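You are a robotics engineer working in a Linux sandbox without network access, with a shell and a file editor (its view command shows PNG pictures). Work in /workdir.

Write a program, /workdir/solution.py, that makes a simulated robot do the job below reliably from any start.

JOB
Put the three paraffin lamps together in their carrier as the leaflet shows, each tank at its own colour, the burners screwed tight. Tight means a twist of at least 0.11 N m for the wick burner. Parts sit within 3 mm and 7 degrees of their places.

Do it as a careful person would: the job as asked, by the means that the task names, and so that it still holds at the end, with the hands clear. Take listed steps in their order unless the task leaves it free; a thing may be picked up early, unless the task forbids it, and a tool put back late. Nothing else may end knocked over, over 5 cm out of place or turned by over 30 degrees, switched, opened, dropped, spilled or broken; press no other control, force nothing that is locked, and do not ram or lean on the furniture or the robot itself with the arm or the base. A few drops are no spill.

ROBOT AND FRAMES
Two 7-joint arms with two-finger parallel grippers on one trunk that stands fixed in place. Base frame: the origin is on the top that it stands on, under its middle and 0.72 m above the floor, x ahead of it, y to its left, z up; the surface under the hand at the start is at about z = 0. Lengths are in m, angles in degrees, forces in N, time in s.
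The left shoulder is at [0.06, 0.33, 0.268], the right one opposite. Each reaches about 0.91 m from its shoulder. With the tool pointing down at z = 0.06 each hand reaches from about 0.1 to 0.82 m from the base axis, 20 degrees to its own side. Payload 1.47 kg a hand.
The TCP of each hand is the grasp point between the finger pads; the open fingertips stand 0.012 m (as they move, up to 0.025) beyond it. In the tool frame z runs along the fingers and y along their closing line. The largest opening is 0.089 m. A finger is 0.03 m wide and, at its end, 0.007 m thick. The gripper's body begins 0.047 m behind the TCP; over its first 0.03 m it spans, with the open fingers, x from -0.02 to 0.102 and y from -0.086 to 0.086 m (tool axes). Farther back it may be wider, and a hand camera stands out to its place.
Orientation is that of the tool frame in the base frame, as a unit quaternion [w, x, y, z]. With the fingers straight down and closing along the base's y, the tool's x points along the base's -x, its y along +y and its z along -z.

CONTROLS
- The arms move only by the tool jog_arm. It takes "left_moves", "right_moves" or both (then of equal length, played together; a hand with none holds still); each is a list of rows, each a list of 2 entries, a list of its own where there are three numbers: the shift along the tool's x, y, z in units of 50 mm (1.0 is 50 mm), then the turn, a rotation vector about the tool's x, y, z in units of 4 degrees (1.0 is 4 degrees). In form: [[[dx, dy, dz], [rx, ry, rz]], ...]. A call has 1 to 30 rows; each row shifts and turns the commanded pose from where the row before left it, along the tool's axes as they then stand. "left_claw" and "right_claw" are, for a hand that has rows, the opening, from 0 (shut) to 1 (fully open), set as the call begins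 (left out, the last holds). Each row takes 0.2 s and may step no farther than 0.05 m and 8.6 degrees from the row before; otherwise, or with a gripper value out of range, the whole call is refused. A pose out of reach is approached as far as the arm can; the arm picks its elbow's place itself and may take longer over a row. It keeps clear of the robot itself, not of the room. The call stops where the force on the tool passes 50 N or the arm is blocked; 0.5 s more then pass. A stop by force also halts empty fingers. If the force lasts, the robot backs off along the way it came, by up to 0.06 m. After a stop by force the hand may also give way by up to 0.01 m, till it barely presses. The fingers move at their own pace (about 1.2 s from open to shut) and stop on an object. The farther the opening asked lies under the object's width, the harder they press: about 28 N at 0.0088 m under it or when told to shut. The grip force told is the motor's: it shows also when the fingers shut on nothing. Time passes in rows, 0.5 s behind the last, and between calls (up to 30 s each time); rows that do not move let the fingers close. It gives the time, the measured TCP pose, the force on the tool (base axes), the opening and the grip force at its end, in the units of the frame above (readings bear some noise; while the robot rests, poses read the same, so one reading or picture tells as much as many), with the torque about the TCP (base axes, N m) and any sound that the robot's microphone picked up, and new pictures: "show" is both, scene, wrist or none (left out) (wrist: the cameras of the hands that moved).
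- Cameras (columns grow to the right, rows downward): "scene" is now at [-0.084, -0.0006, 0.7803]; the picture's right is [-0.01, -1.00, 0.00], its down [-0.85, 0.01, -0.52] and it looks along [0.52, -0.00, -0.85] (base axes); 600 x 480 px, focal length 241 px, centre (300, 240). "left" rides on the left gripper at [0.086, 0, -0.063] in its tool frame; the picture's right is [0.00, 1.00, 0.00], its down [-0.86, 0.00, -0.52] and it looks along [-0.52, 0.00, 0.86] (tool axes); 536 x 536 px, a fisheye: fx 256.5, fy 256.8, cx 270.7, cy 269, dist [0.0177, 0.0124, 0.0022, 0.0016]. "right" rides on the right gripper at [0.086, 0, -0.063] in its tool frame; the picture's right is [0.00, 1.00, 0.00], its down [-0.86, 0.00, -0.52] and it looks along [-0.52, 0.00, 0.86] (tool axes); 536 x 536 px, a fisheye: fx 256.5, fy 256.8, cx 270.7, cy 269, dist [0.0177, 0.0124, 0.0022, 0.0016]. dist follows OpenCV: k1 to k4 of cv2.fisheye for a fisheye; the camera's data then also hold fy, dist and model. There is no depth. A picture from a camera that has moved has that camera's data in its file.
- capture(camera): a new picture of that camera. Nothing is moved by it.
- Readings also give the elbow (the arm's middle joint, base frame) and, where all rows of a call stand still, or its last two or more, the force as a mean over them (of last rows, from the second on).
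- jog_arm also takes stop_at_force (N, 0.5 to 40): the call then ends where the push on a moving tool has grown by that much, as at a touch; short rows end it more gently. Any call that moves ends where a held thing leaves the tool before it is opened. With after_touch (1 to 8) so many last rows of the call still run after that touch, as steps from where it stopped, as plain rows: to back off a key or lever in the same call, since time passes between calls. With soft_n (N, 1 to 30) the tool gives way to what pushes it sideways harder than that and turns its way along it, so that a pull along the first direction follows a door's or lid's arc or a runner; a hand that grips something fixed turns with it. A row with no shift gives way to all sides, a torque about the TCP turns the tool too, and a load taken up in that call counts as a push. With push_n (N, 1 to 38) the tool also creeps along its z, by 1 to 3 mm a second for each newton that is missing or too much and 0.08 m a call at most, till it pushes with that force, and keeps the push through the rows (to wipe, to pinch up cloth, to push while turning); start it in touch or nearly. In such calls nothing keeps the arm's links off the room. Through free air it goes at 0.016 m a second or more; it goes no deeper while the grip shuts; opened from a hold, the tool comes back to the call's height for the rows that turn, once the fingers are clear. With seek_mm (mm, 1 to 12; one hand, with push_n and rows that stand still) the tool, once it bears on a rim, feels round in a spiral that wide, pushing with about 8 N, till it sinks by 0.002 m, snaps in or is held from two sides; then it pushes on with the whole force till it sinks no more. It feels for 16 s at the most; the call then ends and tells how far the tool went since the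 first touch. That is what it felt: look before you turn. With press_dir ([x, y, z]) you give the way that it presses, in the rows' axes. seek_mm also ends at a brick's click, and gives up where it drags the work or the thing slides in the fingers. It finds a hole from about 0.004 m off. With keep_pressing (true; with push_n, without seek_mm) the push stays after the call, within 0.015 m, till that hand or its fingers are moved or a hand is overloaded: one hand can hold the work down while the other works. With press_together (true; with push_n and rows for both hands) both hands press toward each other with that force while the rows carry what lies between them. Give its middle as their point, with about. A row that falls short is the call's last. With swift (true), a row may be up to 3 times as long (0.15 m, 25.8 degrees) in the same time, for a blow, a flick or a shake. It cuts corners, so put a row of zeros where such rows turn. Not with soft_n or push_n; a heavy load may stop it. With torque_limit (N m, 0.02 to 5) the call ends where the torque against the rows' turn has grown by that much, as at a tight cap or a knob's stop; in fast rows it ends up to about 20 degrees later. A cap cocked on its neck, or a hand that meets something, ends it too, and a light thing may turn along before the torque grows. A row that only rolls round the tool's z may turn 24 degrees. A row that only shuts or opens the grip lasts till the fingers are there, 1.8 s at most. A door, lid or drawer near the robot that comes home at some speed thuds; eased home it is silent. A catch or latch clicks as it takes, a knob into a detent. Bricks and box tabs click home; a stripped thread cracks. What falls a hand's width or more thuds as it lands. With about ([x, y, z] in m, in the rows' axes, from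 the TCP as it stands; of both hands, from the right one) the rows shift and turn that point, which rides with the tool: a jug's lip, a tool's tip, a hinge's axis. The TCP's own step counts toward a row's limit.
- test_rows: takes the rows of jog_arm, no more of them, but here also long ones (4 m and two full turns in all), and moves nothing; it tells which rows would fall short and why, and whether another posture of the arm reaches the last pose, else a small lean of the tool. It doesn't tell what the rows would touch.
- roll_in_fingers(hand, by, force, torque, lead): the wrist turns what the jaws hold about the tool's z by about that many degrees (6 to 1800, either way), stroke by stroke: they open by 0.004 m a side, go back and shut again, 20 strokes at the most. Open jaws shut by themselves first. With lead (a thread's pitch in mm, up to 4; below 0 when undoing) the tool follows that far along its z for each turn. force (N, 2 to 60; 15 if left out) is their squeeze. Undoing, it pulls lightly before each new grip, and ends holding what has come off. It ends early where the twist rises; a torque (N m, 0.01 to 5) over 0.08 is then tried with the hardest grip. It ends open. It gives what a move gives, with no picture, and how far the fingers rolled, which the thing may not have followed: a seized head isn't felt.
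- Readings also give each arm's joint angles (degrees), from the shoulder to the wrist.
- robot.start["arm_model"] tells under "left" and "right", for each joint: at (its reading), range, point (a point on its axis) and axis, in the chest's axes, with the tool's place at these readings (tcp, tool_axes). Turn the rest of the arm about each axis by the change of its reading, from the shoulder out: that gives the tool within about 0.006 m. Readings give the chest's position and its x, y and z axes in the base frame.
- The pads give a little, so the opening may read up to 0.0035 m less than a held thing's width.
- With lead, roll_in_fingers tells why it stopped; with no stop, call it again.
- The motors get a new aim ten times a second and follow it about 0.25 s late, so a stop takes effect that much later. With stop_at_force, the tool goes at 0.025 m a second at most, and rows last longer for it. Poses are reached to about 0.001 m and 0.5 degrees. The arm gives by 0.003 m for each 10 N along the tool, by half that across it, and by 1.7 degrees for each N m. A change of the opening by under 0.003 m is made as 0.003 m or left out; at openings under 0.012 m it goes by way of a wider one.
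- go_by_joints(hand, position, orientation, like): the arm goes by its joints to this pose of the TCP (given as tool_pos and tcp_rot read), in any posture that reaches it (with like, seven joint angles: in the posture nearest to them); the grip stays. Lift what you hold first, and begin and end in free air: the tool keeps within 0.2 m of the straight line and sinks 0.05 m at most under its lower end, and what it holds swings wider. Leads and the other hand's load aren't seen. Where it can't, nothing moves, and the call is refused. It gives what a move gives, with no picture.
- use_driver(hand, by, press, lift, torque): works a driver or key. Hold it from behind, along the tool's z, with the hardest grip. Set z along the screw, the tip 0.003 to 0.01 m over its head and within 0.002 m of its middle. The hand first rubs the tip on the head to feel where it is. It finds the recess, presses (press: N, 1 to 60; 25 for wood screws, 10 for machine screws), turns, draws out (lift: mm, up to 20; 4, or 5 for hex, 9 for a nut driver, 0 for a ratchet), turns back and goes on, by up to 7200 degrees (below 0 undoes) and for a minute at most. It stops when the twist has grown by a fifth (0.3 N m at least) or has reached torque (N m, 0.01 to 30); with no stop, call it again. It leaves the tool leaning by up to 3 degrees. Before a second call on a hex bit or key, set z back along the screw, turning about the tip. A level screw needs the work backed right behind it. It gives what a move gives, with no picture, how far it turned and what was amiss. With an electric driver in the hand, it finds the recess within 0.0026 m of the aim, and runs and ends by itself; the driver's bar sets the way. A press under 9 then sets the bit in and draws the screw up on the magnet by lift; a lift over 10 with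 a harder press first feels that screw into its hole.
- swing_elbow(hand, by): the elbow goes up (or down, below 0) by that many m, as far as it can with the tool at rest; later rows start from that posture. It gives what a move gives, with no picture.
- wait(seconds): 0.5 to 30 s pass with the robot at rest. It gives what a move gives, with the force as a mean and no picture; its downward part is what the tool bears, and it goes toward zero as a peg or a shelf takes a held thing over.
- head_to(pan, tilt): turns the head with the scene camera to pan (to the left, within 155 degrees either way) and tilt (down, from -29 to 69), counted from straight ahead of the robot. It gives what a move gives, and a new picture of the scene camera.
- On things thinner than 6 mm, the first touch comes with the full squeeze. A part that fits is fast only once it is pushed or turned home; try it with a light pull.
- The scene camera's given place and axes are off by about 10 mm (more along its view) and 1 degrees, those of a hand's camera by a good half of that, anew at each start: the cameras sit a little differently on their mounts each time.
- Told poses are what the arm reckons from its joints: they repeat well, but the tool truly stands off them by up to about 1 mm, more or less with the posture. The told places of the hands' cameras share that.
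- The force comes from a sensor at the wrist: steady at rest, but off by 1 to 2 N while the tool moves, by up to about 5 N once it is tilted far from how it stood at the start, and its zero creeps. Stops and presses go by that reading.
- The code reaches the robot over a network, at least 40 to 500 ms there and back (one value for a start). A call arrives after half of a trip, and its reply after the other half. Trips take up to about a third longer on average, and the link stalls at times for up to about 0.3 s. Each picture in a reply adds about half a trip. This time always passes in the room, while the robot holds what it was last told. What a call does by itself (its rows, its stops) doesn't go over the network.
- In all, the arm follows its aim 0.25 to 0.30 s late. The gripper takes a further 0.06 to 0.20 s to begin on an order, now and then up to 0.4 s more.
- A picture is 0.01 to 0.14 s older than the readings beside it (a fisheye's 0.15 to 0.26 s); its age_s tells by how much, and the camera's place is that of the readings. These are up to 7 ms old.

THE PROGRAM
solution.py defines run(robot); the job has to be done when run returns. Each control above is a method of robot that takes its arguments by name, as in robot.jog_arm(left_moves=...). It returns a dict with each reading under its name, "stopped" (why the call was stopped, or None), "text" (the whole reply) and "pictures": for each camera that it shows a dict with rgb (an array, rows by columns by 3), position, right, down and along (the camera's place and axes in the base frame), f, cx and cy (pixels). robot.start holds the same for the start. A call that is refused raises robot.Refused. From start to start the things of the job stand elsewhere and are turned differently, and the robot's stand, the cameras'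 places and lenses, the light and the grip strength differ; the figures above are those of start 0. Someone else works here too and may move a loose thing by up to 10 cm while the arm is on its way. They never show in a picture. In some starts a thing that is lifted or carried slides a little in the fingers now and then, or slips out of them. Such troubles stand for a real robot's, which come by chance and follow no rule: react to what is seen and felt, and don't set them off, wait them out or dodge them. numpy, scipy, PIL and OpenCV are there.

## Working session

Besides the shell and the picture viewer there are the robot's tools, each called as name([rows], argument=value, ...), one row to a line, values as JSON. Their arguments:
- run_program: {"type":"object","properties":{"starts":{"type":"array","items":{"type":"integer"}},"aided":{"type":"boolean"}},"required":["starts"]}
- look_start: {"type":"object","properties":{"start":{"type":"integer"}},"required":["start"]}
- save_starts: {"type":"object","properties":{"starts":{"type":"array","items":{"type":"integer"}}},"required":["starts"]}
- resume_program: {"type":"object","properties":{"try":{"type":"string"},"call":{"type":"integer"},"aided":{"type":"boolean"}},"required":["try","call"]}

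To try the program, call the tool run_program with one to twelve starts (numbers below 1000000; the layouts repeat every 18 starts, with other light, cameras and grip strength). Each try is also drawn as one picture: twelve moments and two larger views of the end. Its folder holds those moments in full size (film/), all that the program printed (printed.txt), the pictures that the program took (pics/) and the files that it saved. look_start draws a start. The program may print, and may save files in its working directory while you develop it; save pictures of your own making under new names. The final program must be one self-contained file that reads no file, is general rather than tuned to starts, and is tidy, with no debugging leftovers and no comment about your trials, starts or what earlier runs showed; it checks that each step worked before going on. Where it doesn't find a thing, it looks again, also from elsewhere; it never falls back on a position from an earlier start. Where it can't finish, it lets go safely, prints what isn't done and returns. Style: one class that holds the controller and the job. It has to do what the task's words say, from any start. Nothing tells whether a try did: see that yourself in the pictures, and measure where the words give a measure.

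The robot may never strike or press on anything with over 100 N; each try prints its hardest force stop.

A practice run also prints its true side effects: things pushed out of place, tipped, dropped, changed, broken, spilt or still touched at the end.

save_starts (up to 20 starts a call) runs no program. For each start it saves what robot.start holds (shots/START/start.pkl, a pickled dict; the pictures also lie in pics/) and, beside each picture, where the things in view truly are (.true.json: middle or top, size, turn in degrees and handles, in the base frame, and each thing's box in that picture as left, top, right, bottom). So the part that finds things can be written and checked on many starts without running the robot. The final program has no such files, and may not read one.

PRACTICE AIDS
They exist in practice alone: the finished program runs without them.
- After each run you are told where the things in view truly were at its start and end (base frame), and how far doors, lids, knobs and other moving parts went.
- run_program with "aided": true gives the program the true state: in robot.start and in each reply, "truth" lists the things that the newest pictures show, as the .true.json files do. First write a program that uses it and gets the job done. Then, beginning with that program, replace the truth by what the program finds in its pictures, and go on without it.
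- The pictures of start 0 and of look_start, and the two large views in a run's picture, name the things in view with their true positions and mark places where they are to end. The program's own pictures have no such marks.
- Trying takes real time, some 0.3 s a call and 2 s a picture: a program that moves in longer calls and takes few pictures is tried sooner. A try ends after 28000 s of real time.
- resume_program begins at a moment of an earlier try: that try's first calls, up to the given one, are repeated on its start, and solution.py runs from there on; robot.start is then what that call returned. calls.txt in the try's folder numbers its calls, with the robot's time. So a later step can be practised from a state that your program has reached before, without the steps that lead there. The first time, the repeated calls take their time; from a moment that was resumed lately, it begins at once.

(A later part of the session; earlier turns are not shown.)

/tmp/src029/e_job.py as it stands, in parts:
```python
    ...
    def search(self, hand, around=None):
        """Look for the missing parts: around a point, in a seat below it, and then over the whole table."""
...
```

View /workdir/view/z.png

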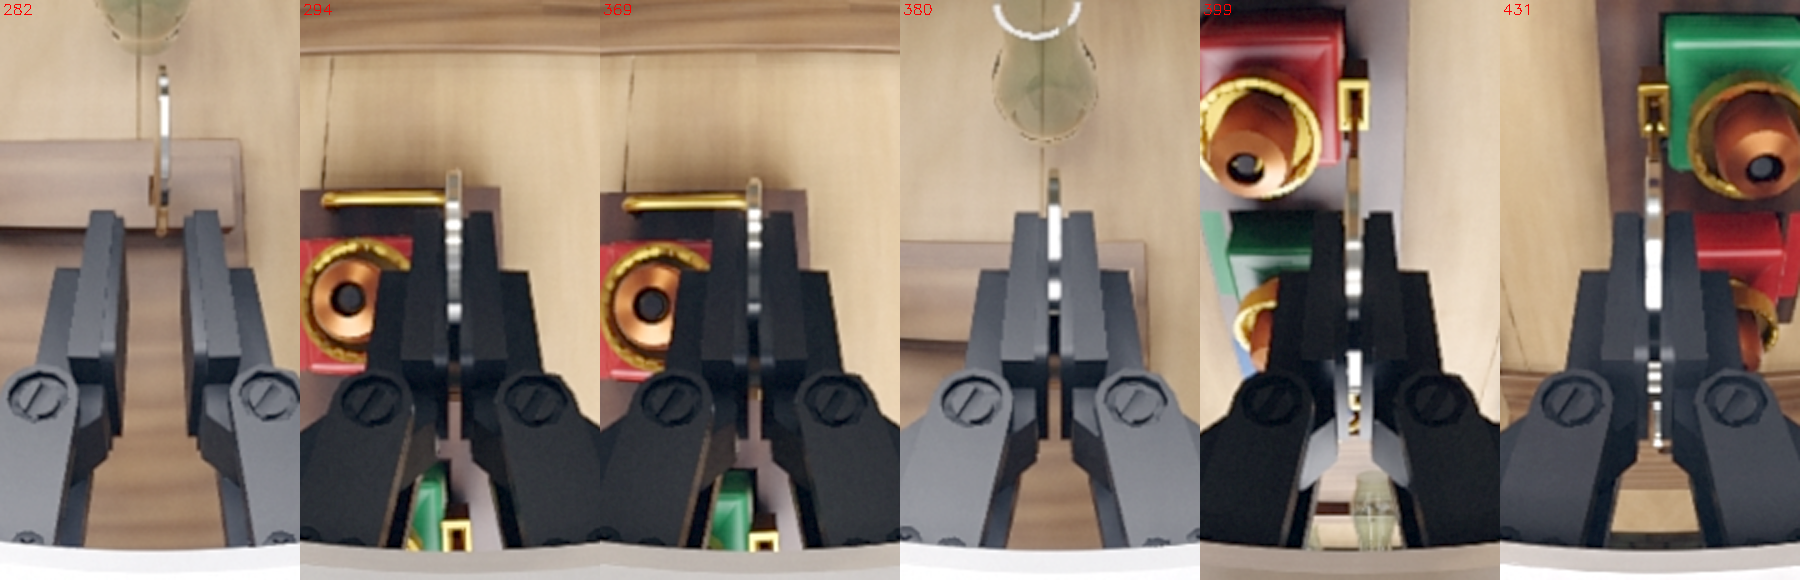

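```bash
cd /workdir; python3 - <<'E'
import re,glob
for d in sorted(glob.glob('runs/0[12][0-9]*')):
    if not d[5:8] in('016','017','018','020','021','026','027','028'): continue
    try: L=open(d+'/log.txt').read().split('\n')
    except FileNotFoundError: continue
    cur=None; out=[]
    for l in L:
        if l.startswith('INSTALL') or 'RETAKE' in l or l.startswith('TRIAL'):
            if cur and cur['low']: out.append(cur)
            cur=dict(plan='',low=[],held=[],grasp='') if l.startswith('INSTALL') and 'reflector' in l else None
        elif cur is not None:
            if l.startswith('PLAN'): cur['plan']=l
            if l.startswith('GRASP'): cur['grasp']=l
            if l.startswith('HELD'): cur['held'].append(re.search(r'true-est (\[.*?\] tilt \S+)|unseen',l)[0][9:])
            if l.startswith('LOWER'): cur['low'].append(l.split()[3])
    if cur and cur['low']: out.append(cur)
    for c in out:
        p=re.search(r"'pitch', (-?\d+).*(True|False), '(w\d+)'",c['plan'])
        if p and (p[1]!='0' or len(c['low'])>2): print(d[5:],'pitch',p[1],p[2],p[3],'G',c['grasp'].split('true-est')[-1][:32],'H',c['held'][:1],c['held'][-1:] if len(c['held'])>1 else '',' '.join(c['low']))
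E
```

```text
016_start62 pitch 0 True w3 G  [-1.2 -0.2 -0.5] tilt 2/1.5 yaw H ['[-2.1 0.4 -0.7] tilt 0/0.1'] ['[-2.1 0.8 -1.0] tilt 1/0.6'] 14.6 14.3 17.8 -0.1
016_start62 pitch -10 True w3 G  [-1.2 -0.2 -0.3] tilt 2/2.1 yaw H ['[-1.2 1.0 -0.0] tilt 0/0.1']  -0.1
016_start65 pitch -50 True w52 G  [-0.3 0.1 -0.9] tilt 90/90.0 ya H ['[0.5 0.2 -1.0] tilt 0/0.1']  0.2
018_start103 pitch 50 True w3 G  [0.2 0.0 -0.5] tilt 1/1.4 yaw - H ['[0.0 1.1 -0.8] tilt 0/0.1']  -0.4
018_start103 pitch 10 True w3 G  [0.6 0.5 -0.4] tilt 2/1.8 yaw - H ['[0.5 1.5 0.0] tilt 0/0.1']  -0.1
018_start72 pitch -30 True w3 G  [0.4 0.3 -0.8] tilt 1/1.3 yaw - H ['[-1.2 1.4 -1.2] tilt 0/0.2'] ['[-1.2 0.7 -1.5] tilt 1/0.3'] 15.7 15.7 18.1 0.1
018_start75 pitch 50 True w3 G  [0.6 -0.4 -0.1] tilt 1/1.3 yaw  H ['[0.5 -0.7 0.0] tilt 0/0.1']  -0.2
018_start82 pitch -10 True w3 G  [0.2 -0.7 -0.5] tilt 2/1.7 yaw  H ['[1.5 -0.8 -1.1] tilt 0/0.3']  -0.2
018_start84 pitch -50 True w3 G  [-0.3 -0.5 -0.4] tilt 0/0.3 yaw H ['[0.3 1.5 0.4] tilt 0/0.1']  -0.2
020_start108 pitch -20 True w3 G  [-0.8 0.4 -0.3] tilt 1/1.1 yaw  H ['[-0.1 0.8 0.1] tilt 0/0.2']  0.2
020_start110 pitch -20 True w3 G  [0.6 -0.8 -0.7] tilt 1/1.1 yaw  H ['[0.7 -1.7 0.2] tilt 0/0.3']  0.2
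020_start112 pitch -30 True w3 G  [-0.9 -0.7 -0.0] tilt 1/1.1 yaw H ['[-0.3 0.8 -0.4] tilt 0/0.2']  -0.2
020_start113 pitch -20 True w3 G  [-1.5 -0.0 -0.1] tilt 2/2.3 yaw H ['[-2.1 -0.5 0.3] tilt 0/0.1']  0.2
020_start113 pitch -50 True w3 G  [0.1 -0.2 -1.0] tilt 2/1.6 yaw  H ['[-0.3 -0.3 -0.7] tilt 0/0.2']  -0.0
020_start123 pitch 0 True w3 G  [-0.9 -0.3 -0.6] tilt 2/2.2 yaw H ['[-1.6 -0.7 5.9] tilt 1/0.1'] ['[-1.5 -0.9 5.4] tilt 1/0.1'] 20.9 23.5 6.3
020_start124 pitch -10 True w3 G  [-1.0 0.2 -0.4] tilt 1/1.1 yaw  H ['[0.5 0.2 -3.1] tilt 0/0.1']  -0.1
021_start128 pitch 20 True w3 G  [0.2 -0.0 -0.5] tilt 1/1.1 yaw  H ['[-2.6 0.1 6.0] tilt 1/0.1']  6.3
021_start130 pitch -20 True w3 G  [-0.4 0.6 -0.5] tilt 2/2.2 yaw  H ['[1.0 0.0 0.1] tilt 0/0.2']  0.3
021_start134 pitch -10 True w3 G  [1.3 -0.1 -0.7] tilt 1/0.6 yaw  H ['[3.1 -0.3 4.6] tilt 1/0.1'] ['[3.1 -0.8 5.1] tilt 1/0.3'] 21.6 5.4
021_start135 pitch 0 True w3 G  [-0.8 -0.5 -0.5] tilt 2/1.3 yaw H ['[-1.7 0.1 -0.1] tilt 0/0.2'] ['[-1.6 0.2 0.2] tilt 0/0.2'] 14.4 15.0 -0.3
021_start138 pitch -50 True w3 G  [-0.3 0.2 -0.4] tilt 1/1.1 yaw  H ['[4.0 0.0 5.7] tilt 2/0.2']  6.3
021_start139 pitch -50 True w3 G  [-0.4 -0.5 -0.4] tilt 2/1.7 yaw H ['[0.6 0.2 -0.4] tilt 0/0.2']  0.2
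021_start142 pitch -10 True w3 G  [-0.3 0.7 -0.5] tilt 2/1.9 yaw  H ['[0.3 0.9 0.2] tilt 0/0.2']  -0.1
026_start1016 pitch -10 True w3 G  [-0.3 -0.5 -0.4] tilt 2/1.5 yaw H ['[-0.4 0.6 -0.2] tilt 0/0.2']  -0.2
026_start1030 pitch -30 True w3 G  [-0.9 -0.8 -0.1] tilt 2/1.3 yaw H ['[-0.7 0.9 1.0] tilt 0/0.3']  0.7
026_start1057 pitch -50 True w3 G  [-0.4 -0.0 -0.3] tilt 1/1.2 yaw H ['[-0.3 -0.6 -0.1] tilt 0/0.2']  -0.0
026_start12 pitch -50 True w3 G  [-0.5 0.1 -0.1] tilt 1/0.8 yaw  H ['[0.4 -0.7 0.2] tilt 0/0.3']  0.7
027_start144 pitch -30 True w3 G  [-0.4 -0.5 -0.3] tilt 2/1.6 yaw H ['[-0.4 -0.2 -0.1] tilt 0/0.3']  -0.3
027_start147 pitch 50 True w3 G  [0.5 -0.2 -0.2] tilt 1/1.2 yaw  H ['[-0.0 -0.4 0.8] tilt 0/0.2']  0.3
027_start148 pitch -30 True w3 G  [-0.6 -1.0 -0.2] tilt 2/1.5 yaw H ['[-0.7 -0.1 0.8] tilt 0/0.2']  0.2
027_start149 pitch 50 True w3 G  [0.3 -0.5 -0.4] tilt 1/1.3 yaw  H ['[0.8 -0.4 -0.7] tilt 0/0.3']  -0.6
027_start149 pitch 10 True w3 G  [0.5 0.8 -0.4] tilt 2/1.5 yaw - H ['[1.4 0.8 -0.2] tilt 0/0.2']  -0.3
027_start152 pitch -10 True w3 G  [-1.0 -0.0 -0.4] tilt 2/2.1 yaw H ['[-0.3 0.5 -0.2] tilt 0/0.1']  -0.2
027_start154 pitch -10 True w3 G  [-0.4 0.5 -0.5] tilt 2/1.8 yaw  H ['[-0.4 -0.2 -0.8] tilt 0/0.1']  -0.4
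027_start160 pitch -10 True w3 G  [3.5 0.0 -1.1] tilt 1/0.5 yaw - H ['[4.5 0.1 -0.2] tilt 1/0.4'] ['[3.9 -0.0 -0.6] tilt 0/0.0'] 18.1 15.4 16.0 18.0 0.1
028_start144 pitch -30 True w3 G  [-0.5 -0.4 -0.3] tilt 1/1.3 yaw H ['[-0.4 0.1 0.5] tilt 0/0.2']  -0.0
028_start147 pitch -50 True w3 G  [-0.3 0.1 -0.4] tilt 1/1.5 yaw  H ['[-0.8 0.6 0.4] tilt 0/0.0']  -0.1
028_start148 pitch -30 True w3 G  [-0.4 -0.1 -0.3] tilt 2/1.9 yaw H ['[-0.0 0.3 -0.1] tilt 0/0.1']  -0.2
028_start149 pitch -40 True w3 G  [0.2 0.5 17.5] tilt 0/0.2 yaw - H ['[0.4 -0.1 -0.3] tilt 0/0.3']  -0.3
028_start152 pitch -10 True w3 G  [-0.8 -0.7 -0.4] tilt 2/1.4 yaw H ['[-1.2 -0.1 0.1] tilt 0/0.2']  0.2
028_start154 pitch -10 True w3 G  [-0.7 -0.9 17.5] tilt 0/0.1 yaw H ['[-0.3 0.2 -0.1] tilt 0/0.2']  0.0
```

```bash
cd /workdir; ls runs | tail -15; cmp solution.py runs/029_start216/solution.py && echo same; wc solution.py; wc -l src/*
```

```text
028_start158
028_start159
028_start160
029_start216
029_start217
029_start218
029_start219
029_start220
029_start221
029_start222
029_start223
029_start224
029_start225
029_start226
029_start227
same
 1627 11157 93639 solution.py
  133 src/a_head.py
  285 src/b_shapes.py
  311 src/c_motion.py
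  281 src/d_vision.py
  155 src/e_job.py
  134 src/f_plan.py
  324 src/g_job.py
 1623 total
```

```bash
cd /workdir; cat src/g_job.py
```

```text
    # Handling

    def push_aside(self, part):
        """Shove a part that can't be taken as it lies, and find it again."""
        in_holder = tilt(part.pose) < 30 and (part.kind in ("burner", "reflector") or part.pose[2, 3] > 0.012)
        plan = min((self.plan_push(hand, part) for hand in HANDS), key=lambda plan: plan.cost)
        if in_holder or not (np.isfinite(plan.cost) and self.park(OTHER[plan.hand])):
            return
        self.set_opening(plan.hand, 0)
        if self.travel(plan.hand, plan.posture):
            if self.glide(plan.hand, *plan.path[:2], stop_at_force=6):
                self.glide(plan.hand, plan.path[2], stop_at_force=6)
            self.glide(plan.hand, self.tool(plan.hand) @ shift(z=-HOVER))
            self.forget(part)
            self.search(plan.hand, middle(part) + (plan.path[2] - plan.path[1])[:3, 3])

    def approach(self, part, place):
        """Measure a part from two sides and bring an open hand over it. Gives the plan for it, or None."""
        hands, views = self.hands_for(part), []
        plan, target = self.plan(part, place, hands), np.r_[middle(part)[:2], corners(part)[:, 2].max()]
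        if plan is None:
            for _ in range(2):
                views += self.look_at(hands[0], target, 0.12, [view.pose[:3, 3] for view in views])
            if views and not self.inspect(part, views):
                return None
            plan = self.plan(part, place, hands)
        if plan is None or part.tries > 4 and tilt(part.pose) > 30:
            near = [other for other in self.loose_parts() if other is not part and other.kind != "reflector"
                    and np.linalg.norm((middle(other) - target)[:2]) < 0.07]
            if near and place and part.tries % 2:
                return self.install(near[part.tries // 2 % len(near)], None)
            return self.push_aside(part)
        hand = plan.hand
        if not self.park(OTHER[hand]):
            return None
        views = self.look_at(hand, target, 0.07, [(plan.hover @ self.mounts[hand])[:3, 3]])
        for _ in range(3):
            if not self.travel(hand, plan.posture):
                self.misses.append(part.pose @ plan.grip)
                return None
            views.append(self.look(hand, plan.way.width + SPARE))
            plan = self.inspect(part, views) and self.plan(part, place, (hand,))
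            if not plan:
                return None
            if (np.abs(plan.posture - self.joints(hand)).max() < 0.5 and abs(self.opening(hand) - plan.way.width - SPARE) < 0.004
                    and np.linalg.norm((plan.hover - self.tool(hand))[:3, 3]) < 0.015):
                return plan
        return None

    def grasp(self, part, plan):
        """Go down on a part and shut the fingers. If they don't find it, they open and come back."""
        hand, width, goal = plan.hand, plan.way.width, part.pose @ plan.grip
        self.glide(hand, goal @ shift(z=0.01 - HOVER), shift(z=-plan.way.press) @ goal, stop_at_force=8)
        if np.linalg.norm((self.tool(hand) - goal)[:3, 3]) < 0.003 + plan.way.press:
            self.set_opening(hand, 0)
            if abs(self.opening(hand) - width) < min(0.004, 0.5 * width):
                miss = invert(self.tool(hand)) @ goal
                pitch = Rotation.from_matrix(miss[:3, :3]).as_rotvec()[1]
                part.grip = nudge([miss[0, 3], 0, miss[2, 3], 0, pitch, 0]) @ invert(plan.grip)
                part.width, part.origin, self.held[hand] = self.opening(hand), part.pose, part
                return True
            self.set_opening(hand, width + SPARE)
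        self.glide(hand, plan.hover)
        self.misses.append(goal)
        return False

    def is_holding(self, hand):
        """Whether the part is still between the fingers. A stop may have halted them, so then they are told again to shut."""
        if self.reading["stopped"]:
            self.set_opening(hand, 0)
        return self.opening(hand) > 0.5 * self.held[hand].width

    def has_lost(self, hand):
        """Whether the part has left the fingers. If so, it is looked for."""
        if self.is_holding(hand):
            return False
        self.forget(self.held[hand])
        self.held[hand] = None
        self.set_opening(hand, 0.06)
        self.search(hand, self.tool(hand)[:3, 3])
        return True

    def release(self, hand):
        """Open the fingers and go straight up."""
        part, self.held[hand] = self.held[hand], None
        part.pose = self.tool(hand) @ part.grip
        self.set_opening(hand, max(part.width + SPARE, self.opening(hand) + 0.004))
        self.rise(hand, HOVER)

    def carry(self, hand, goals, entry):
        """Take the held part to hover over one of the goals. Gives the goal that it hovers over, or None."""
        part = self.held[hand]
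        foot = (self.tool(hand) @ part.grip)[2, 3]
        self.rise(hand, max(0.05, goals[0][2, 3] + entry + 0.025 - foot))
        postures, costs, tools = self.rate_setting(hand, part, invert(part.grip), part.width, goals, entry)
        for i in np.argsort(costs)[:4]:
            if self.is_holding(hand) and np.isfinite(costs[i]) and self.travel(hand, postures[i]):
                return tools[i] @ part.grip
        return None

    def measure_held(self, view, again=False):
        """Refine how the part sits in the fingers, where it may have slid or swung. When done again, a clear change is needed."""
        part, pivot = self.held[view.hand], view.tool @ shift(z=0.015)
        if part.width > 0.005:
            slid = self.fit(part, part.pose, [view], [3, 0.3, 3, 0.05, 0.4, 0.3], (7, 5, 3, 2, 1.5, 1), pivot)
            swung = [self.fit(part, pivot @ turn("y", pitch) @ invert(pivot) @ part.pose, [view], [3, 0.3, 3, 2, 6, 2],
                              (7, 5, 3, 2, 1.5, 1), pivot) for pitch in (-20, -10, 0, 10, 20)]
            fits = [(self.likeness(part, pose, [view]) - 0.12 * (pose is not slid), pose) for pose in (slid, *swung)]
            likeness, pose = max(fits, key=lambda fit: fit[0])
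            if likeness > 0.15 and not (again and is_at(part, pose, CLEAR_CHANGE, 1.5)):
                part.pose, part.grip = pose, invert(view.tool) @ pose

    def lower(self, hand, goal, entry, push):
        """Let the held part slowly down until it touches. Gives how far it then stands above the goal, or None."""
        part = self.held[hand]
        tool = goal @ invert(part.grip)
        self.glide(hand, shift(z=entry + 0.007) @ tool)
        if self.glide(hand, shift(z=entry + 0.005) @ tool, shift(z=-0.008) @ tool, step=0.0013, stop_at_force=push):
            return None
        return (self.tool(hand) @ part.grip)[2, 3] - goal[2, 3]

    def ease_in(self, hand, goal, feel):
        """Press on with a yielding hand, or feel round, so that the held part slips off a rim. Gives its height over the goal."""
        means = {"push_n": 4, "seek_mm": 3} if feel else {"push_n": 8, "soft_n": 2, "rows": 20}
        self.set_opening(hand, None, press_dir=(-self.tool(hand)[2, :3]).tolist(), **means)
        return (self.tool(hand) @ self.held[hand].grip)[2, 3] - goal[2, 3]

    def insert(self, hand, place, spin):
        """Set the held part into its seat. Whenever it lands on the rim, look again and aim a step farther along a spiral.

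        The spiral is longest along the camera's line of sight, in which a picture tells least. A chimney fits closely,
        so it is eased in. Feeling round shakes the lamp, and is kept for later tries.
        """
        step, part = STEPS[place.step], self.held[hand]
        for attempt in range(6):
            view = self.look(hand)
            if not (self.is_holding(hand) and self.measure_base(place, view)):
                return False
            self.measure_held(view, attempt > 0)
            if tilt(part.pose) > 8:
                return False
            aside = math.sqrt(place.bumps % 18) * turn("z", 137.5 * place.bumps)[:2, 0] * [0.0009, 0.0005]
            gap = self.lower(hand, shift(*level(view.tool)[:2, :2] @ aside) @ self.seat(place) @ spin, step.entry, step.push)
            for feel in (False, True, True)[:1 if place.bumps < 2 else 3]:
                if part.kind == "chimney" and gap is not None and step.slack <= gap < step.entry + 0.002:
                    gap = self.ease_in(hand, self.seat(place), feel)
            if gap is not None and gap < step.slack:
                place.bumps = 0
                return self.is_holding(hand)
            place.bumps += 1
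            self.rise(hand, self.seat(place)[2, 3] + step.entry + 0.015 - (self.tool(hand) @ part.grip)[2, 3])
        return False

    def screw(self, hand, place):
        """Turn the held burner until it is tight. If it binds too early it isn't on its thread, and is turned back."""
        for _ in range(4):
            reply = self.command("roll_in_fingers", hand=hand, by=1500, force=20, torque=TIGHTENING, lead=2.0)
            place.turned += reply["fingers rolled"]
            if "rose to the torque" in reply["text"]:
                if place.turned > THREAD_DEGREES:
                    return True
                self.command("roll_in_fingers", hand=hand, by=-place.turned - 90, force=20, lead=-2.0)
                place.turned = 0.0
        return False

    def is_seated(self, place, part, view):
        """Whether a part that has been let go sits in its seat. It is measured anew if it doesn't seem to."""
        seat = self.seat(place)
        spin = max(spins(part.kind), key=lambda spin: (seat @ spin)[:3, 0] @ part.pose[:3, 0])
        part.pose = self.fit(part, seat @ spin, [view], [1.5, 1.5, 0.3, 0.5, 0.5, 1], (4, 3, 2, 1.5, 1))
        if is_at(part, seat) and not self.has_gone(part, view):
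            return True
        views = [view] + self.look_at(view.hand, middle(part), 0.1, [view.pose[:3, 3]])
        return self.inspect(part, views) and self.measure_base(place, views[-1]) and is_at(part, self.seat(place))

    def finish(self, hand, place):
        """Let go of a part that has gone into its seat. A burner is screwed down first if the hand is square over it."""
        part, seat = self.held[hand], self.seat(place)
        if part.kind == "burner":
            over = invert(seat) @ self.tool(hand)
            square = np.linalg.norm(over[:2, 3]) < 0.002 and over[2, 3] < 0.066 and angle(over[:3, 2], -UP) < 2
            place.done = square and self.screw(hand, place)
        self.release(hand)
        if part.kind in ("burner", "reflector"):
            place.part, part.pose = part, seat
            place.done = place.done or part.kind == "reflector"
        elif self.is_seated(place, part, self.look(hand)):
            place.part, place.done = part, True

    def put_down(self, hand, goals):
        """Set the held part down at one of the goals, or else on whatever is right below the hand."""
        part = self.held[hand]
        goal, entry = self.carry(hand, goals, 0.03), 0.03
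        if self.has_lost(hand):
            return
        self.measure_held(self.look(hand))
        if goal is None:
            entry = corners(part)[:, 2].min() - self.ground(middle(part))
            goal = shift(z=-entry) @ part.pose
        self.lower(hand, goal, entry, 4)
        self.release(hand)

    # The job

    def install(self, part, place):
        """One try at bringing a part into its place, or at least nearer to that. Without a place it is set aside."""
        plan = self.approach(part, place)
        if plan is None or not self.grasp(part, plan):
            return
        hand = plan.hand
        if not plan.final:
            return self.put_down(hand, plan.goals)
        for _ in range(3):
            goal = self.carry(hand, [self.seat(place)], STEPS[place.step].entry)
            if goal is not None and self.insert(hand, place, invert(self.seat(place)) @ goal):
                return self.finish(hand, place)
            if self.has_lost(hand):
                return
        self.put_down(hand, [part.origin])

    def set_upright(self, place, plan):
        """Close the fingers loosely round the top of a leaning reflector, a little past its middle, and draw them off.

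        That stands it against the far wall of its socket without the jolt that comes when a grip opens.
        """
        hand, seat = plan.hand, self.seat(place)
        past = shift(*-0.002 * place.lean * seat[:3, 0]) @ place.part.pose @ plan.grip
        if self.glide(hand, past @ shift(z=0.01 - HOVER), past, stop_at_force=8):
            self.set_opening(hand, 0.0055)
        self.glide(hand, shift(z=0.02) @ self.tool(hand), step=0.004)
        self.rise(hand, HOVER - 0.02)
        place.part.pose, place.done = seat, True

    def retake(self, place):
        """Go back to a seated part: to screw a burner down, to set a reflector upright or to feel whether it is there.

        If the fingers keep missing it, it counts as loose again.
        """
        part, is_burner = place.part, place.step == "burner"
        place.retakes += 1
        part.pose = self.seat(place) @ shift(z=0.003 if is_burner else 0.018)
        for hand in self.hands_for(part):
            plan = self.plan_with(hand, part, [part.pose], True, 0 if is_burner else 20)
            if np.isfinite(plan.cost) and self.park(OTHER[hand]) and self.travel(hand, plan.posture):
                in_place = self.measure_base(place, self.look(hand, plan.way.width + SPARE * (1 if is_burner else 2.5)))
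                if in_place and place.lean:
                    self.set_upright(place, plan)
                elif in_place and self.grasp(part, plan):
                    self.finish(hand, place)
                elif place.retakes > 1:
                    place.part, part.pose = None, self.seat(place)
                return

    def review_reflectors(self):
        """Look down on each reflector. One that has tipped is to be set upright, for which its chimney has to come off."""
        for place in sorted(self.places, key=lambda place: place.retakes):
            if place.step == "reflector":
                eye, hand = self.seat(place) @ shift(z=0.25), self.hands_for(place.part)[0]
                poses = [eye @ turn("z", yaw) @ DOWNWARD @ turn("y", pitch) @ shift(*-self.mounts[hand][:3, 3])
                         for yaw in range(0, 360, 30) for pitch in (0, 20)]
                for view in self.look_from(hand, poses):
                    if self.measure_base(place, view):
                        place.lean = self.lean(self.seat(place), view)
                    if place.lean != 0 and place.retakes < RETAKES:
                        place.done = False
                        self.take_off(self.place("chimney", place.paint))

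    def take_off(self, place):
        """Set a seated part aside."""
        part, place.part, place.done = place.part, None, False
        for _ in range(3):
            if any(part is other for other in self.loose_parts()) and is_at(part, self.seat(place), 0.01):
                self.install(part, None)

    def do_step(self, step):
        """Fill the three places of a step."""
        for _ in range(18):
            places = [place for place in self.places if place.step == step and not place.done]
            pairs = [(part, place) for part in self.loose_parts() for place in places if place.kind == part.kind]
            seated = [place for place in places if place.part]
            if not places:
                return
            if seated and seated[0].retakes < RETAKES:
                self.retake(seated[0])
            elif seated:
                seated[0].done = step == "reflector"
            elif pairs:
                part, place = min(pairs, key=lambda pair: self.urgency(*pair))
                part.tries += 1
                self.install(part, place)
            else:
                self.search("left" if step in ("tank", "burner") else "right")
                if all(family(part.kind) != step for part in self.loose_parts()):
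                    raise Stuck(f"a {step} can't be found")
        if any(place.step == step and not place.done for place in self.places):
            raise Stuck(f"a {step} can't be put in")

    def urgency(self, part, place):
        """A rank for taking this part to this place next, the lowest first: tall parts, and places far from the parts."""
        if is_at(part, self.seat(place), 0.01, 20):
            return part.tries - 3
        leftward = middle(part)[1] - self.room.pose[1, 3]
        return part.tries + np.sign(leftward) * POCKETS[place.paint] - corners(part)[:, 2].max() + 0.1 * abs(leftward)

    def undone(self):
        return [place for place in self.places if not place.done]

    def run(self):
        try:
            self.survey()
            while self.undone():
                step = self.undone()[0].step
                self.do_step(step)
                if step in ("reflector", "chimney"):
                    self.review_reflectors()
        except (Stuck, self.robot.Refused) as problem:
            print("Giving up:", problem)
        for hand in HANDS:
            with contextlib.suppress(self.robot.Refused):
                if self.held[hand]:
                    self.put_down(hand, [self.held[hand].origin])
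                self.park(hand)
        left = [f"{place.step} of the {place.paint} lamp" for place in self.places if not place.done or place.lean != 0]
        print("Not done: " + ", ".join(left) if left else "The three lamps are put together.")
```

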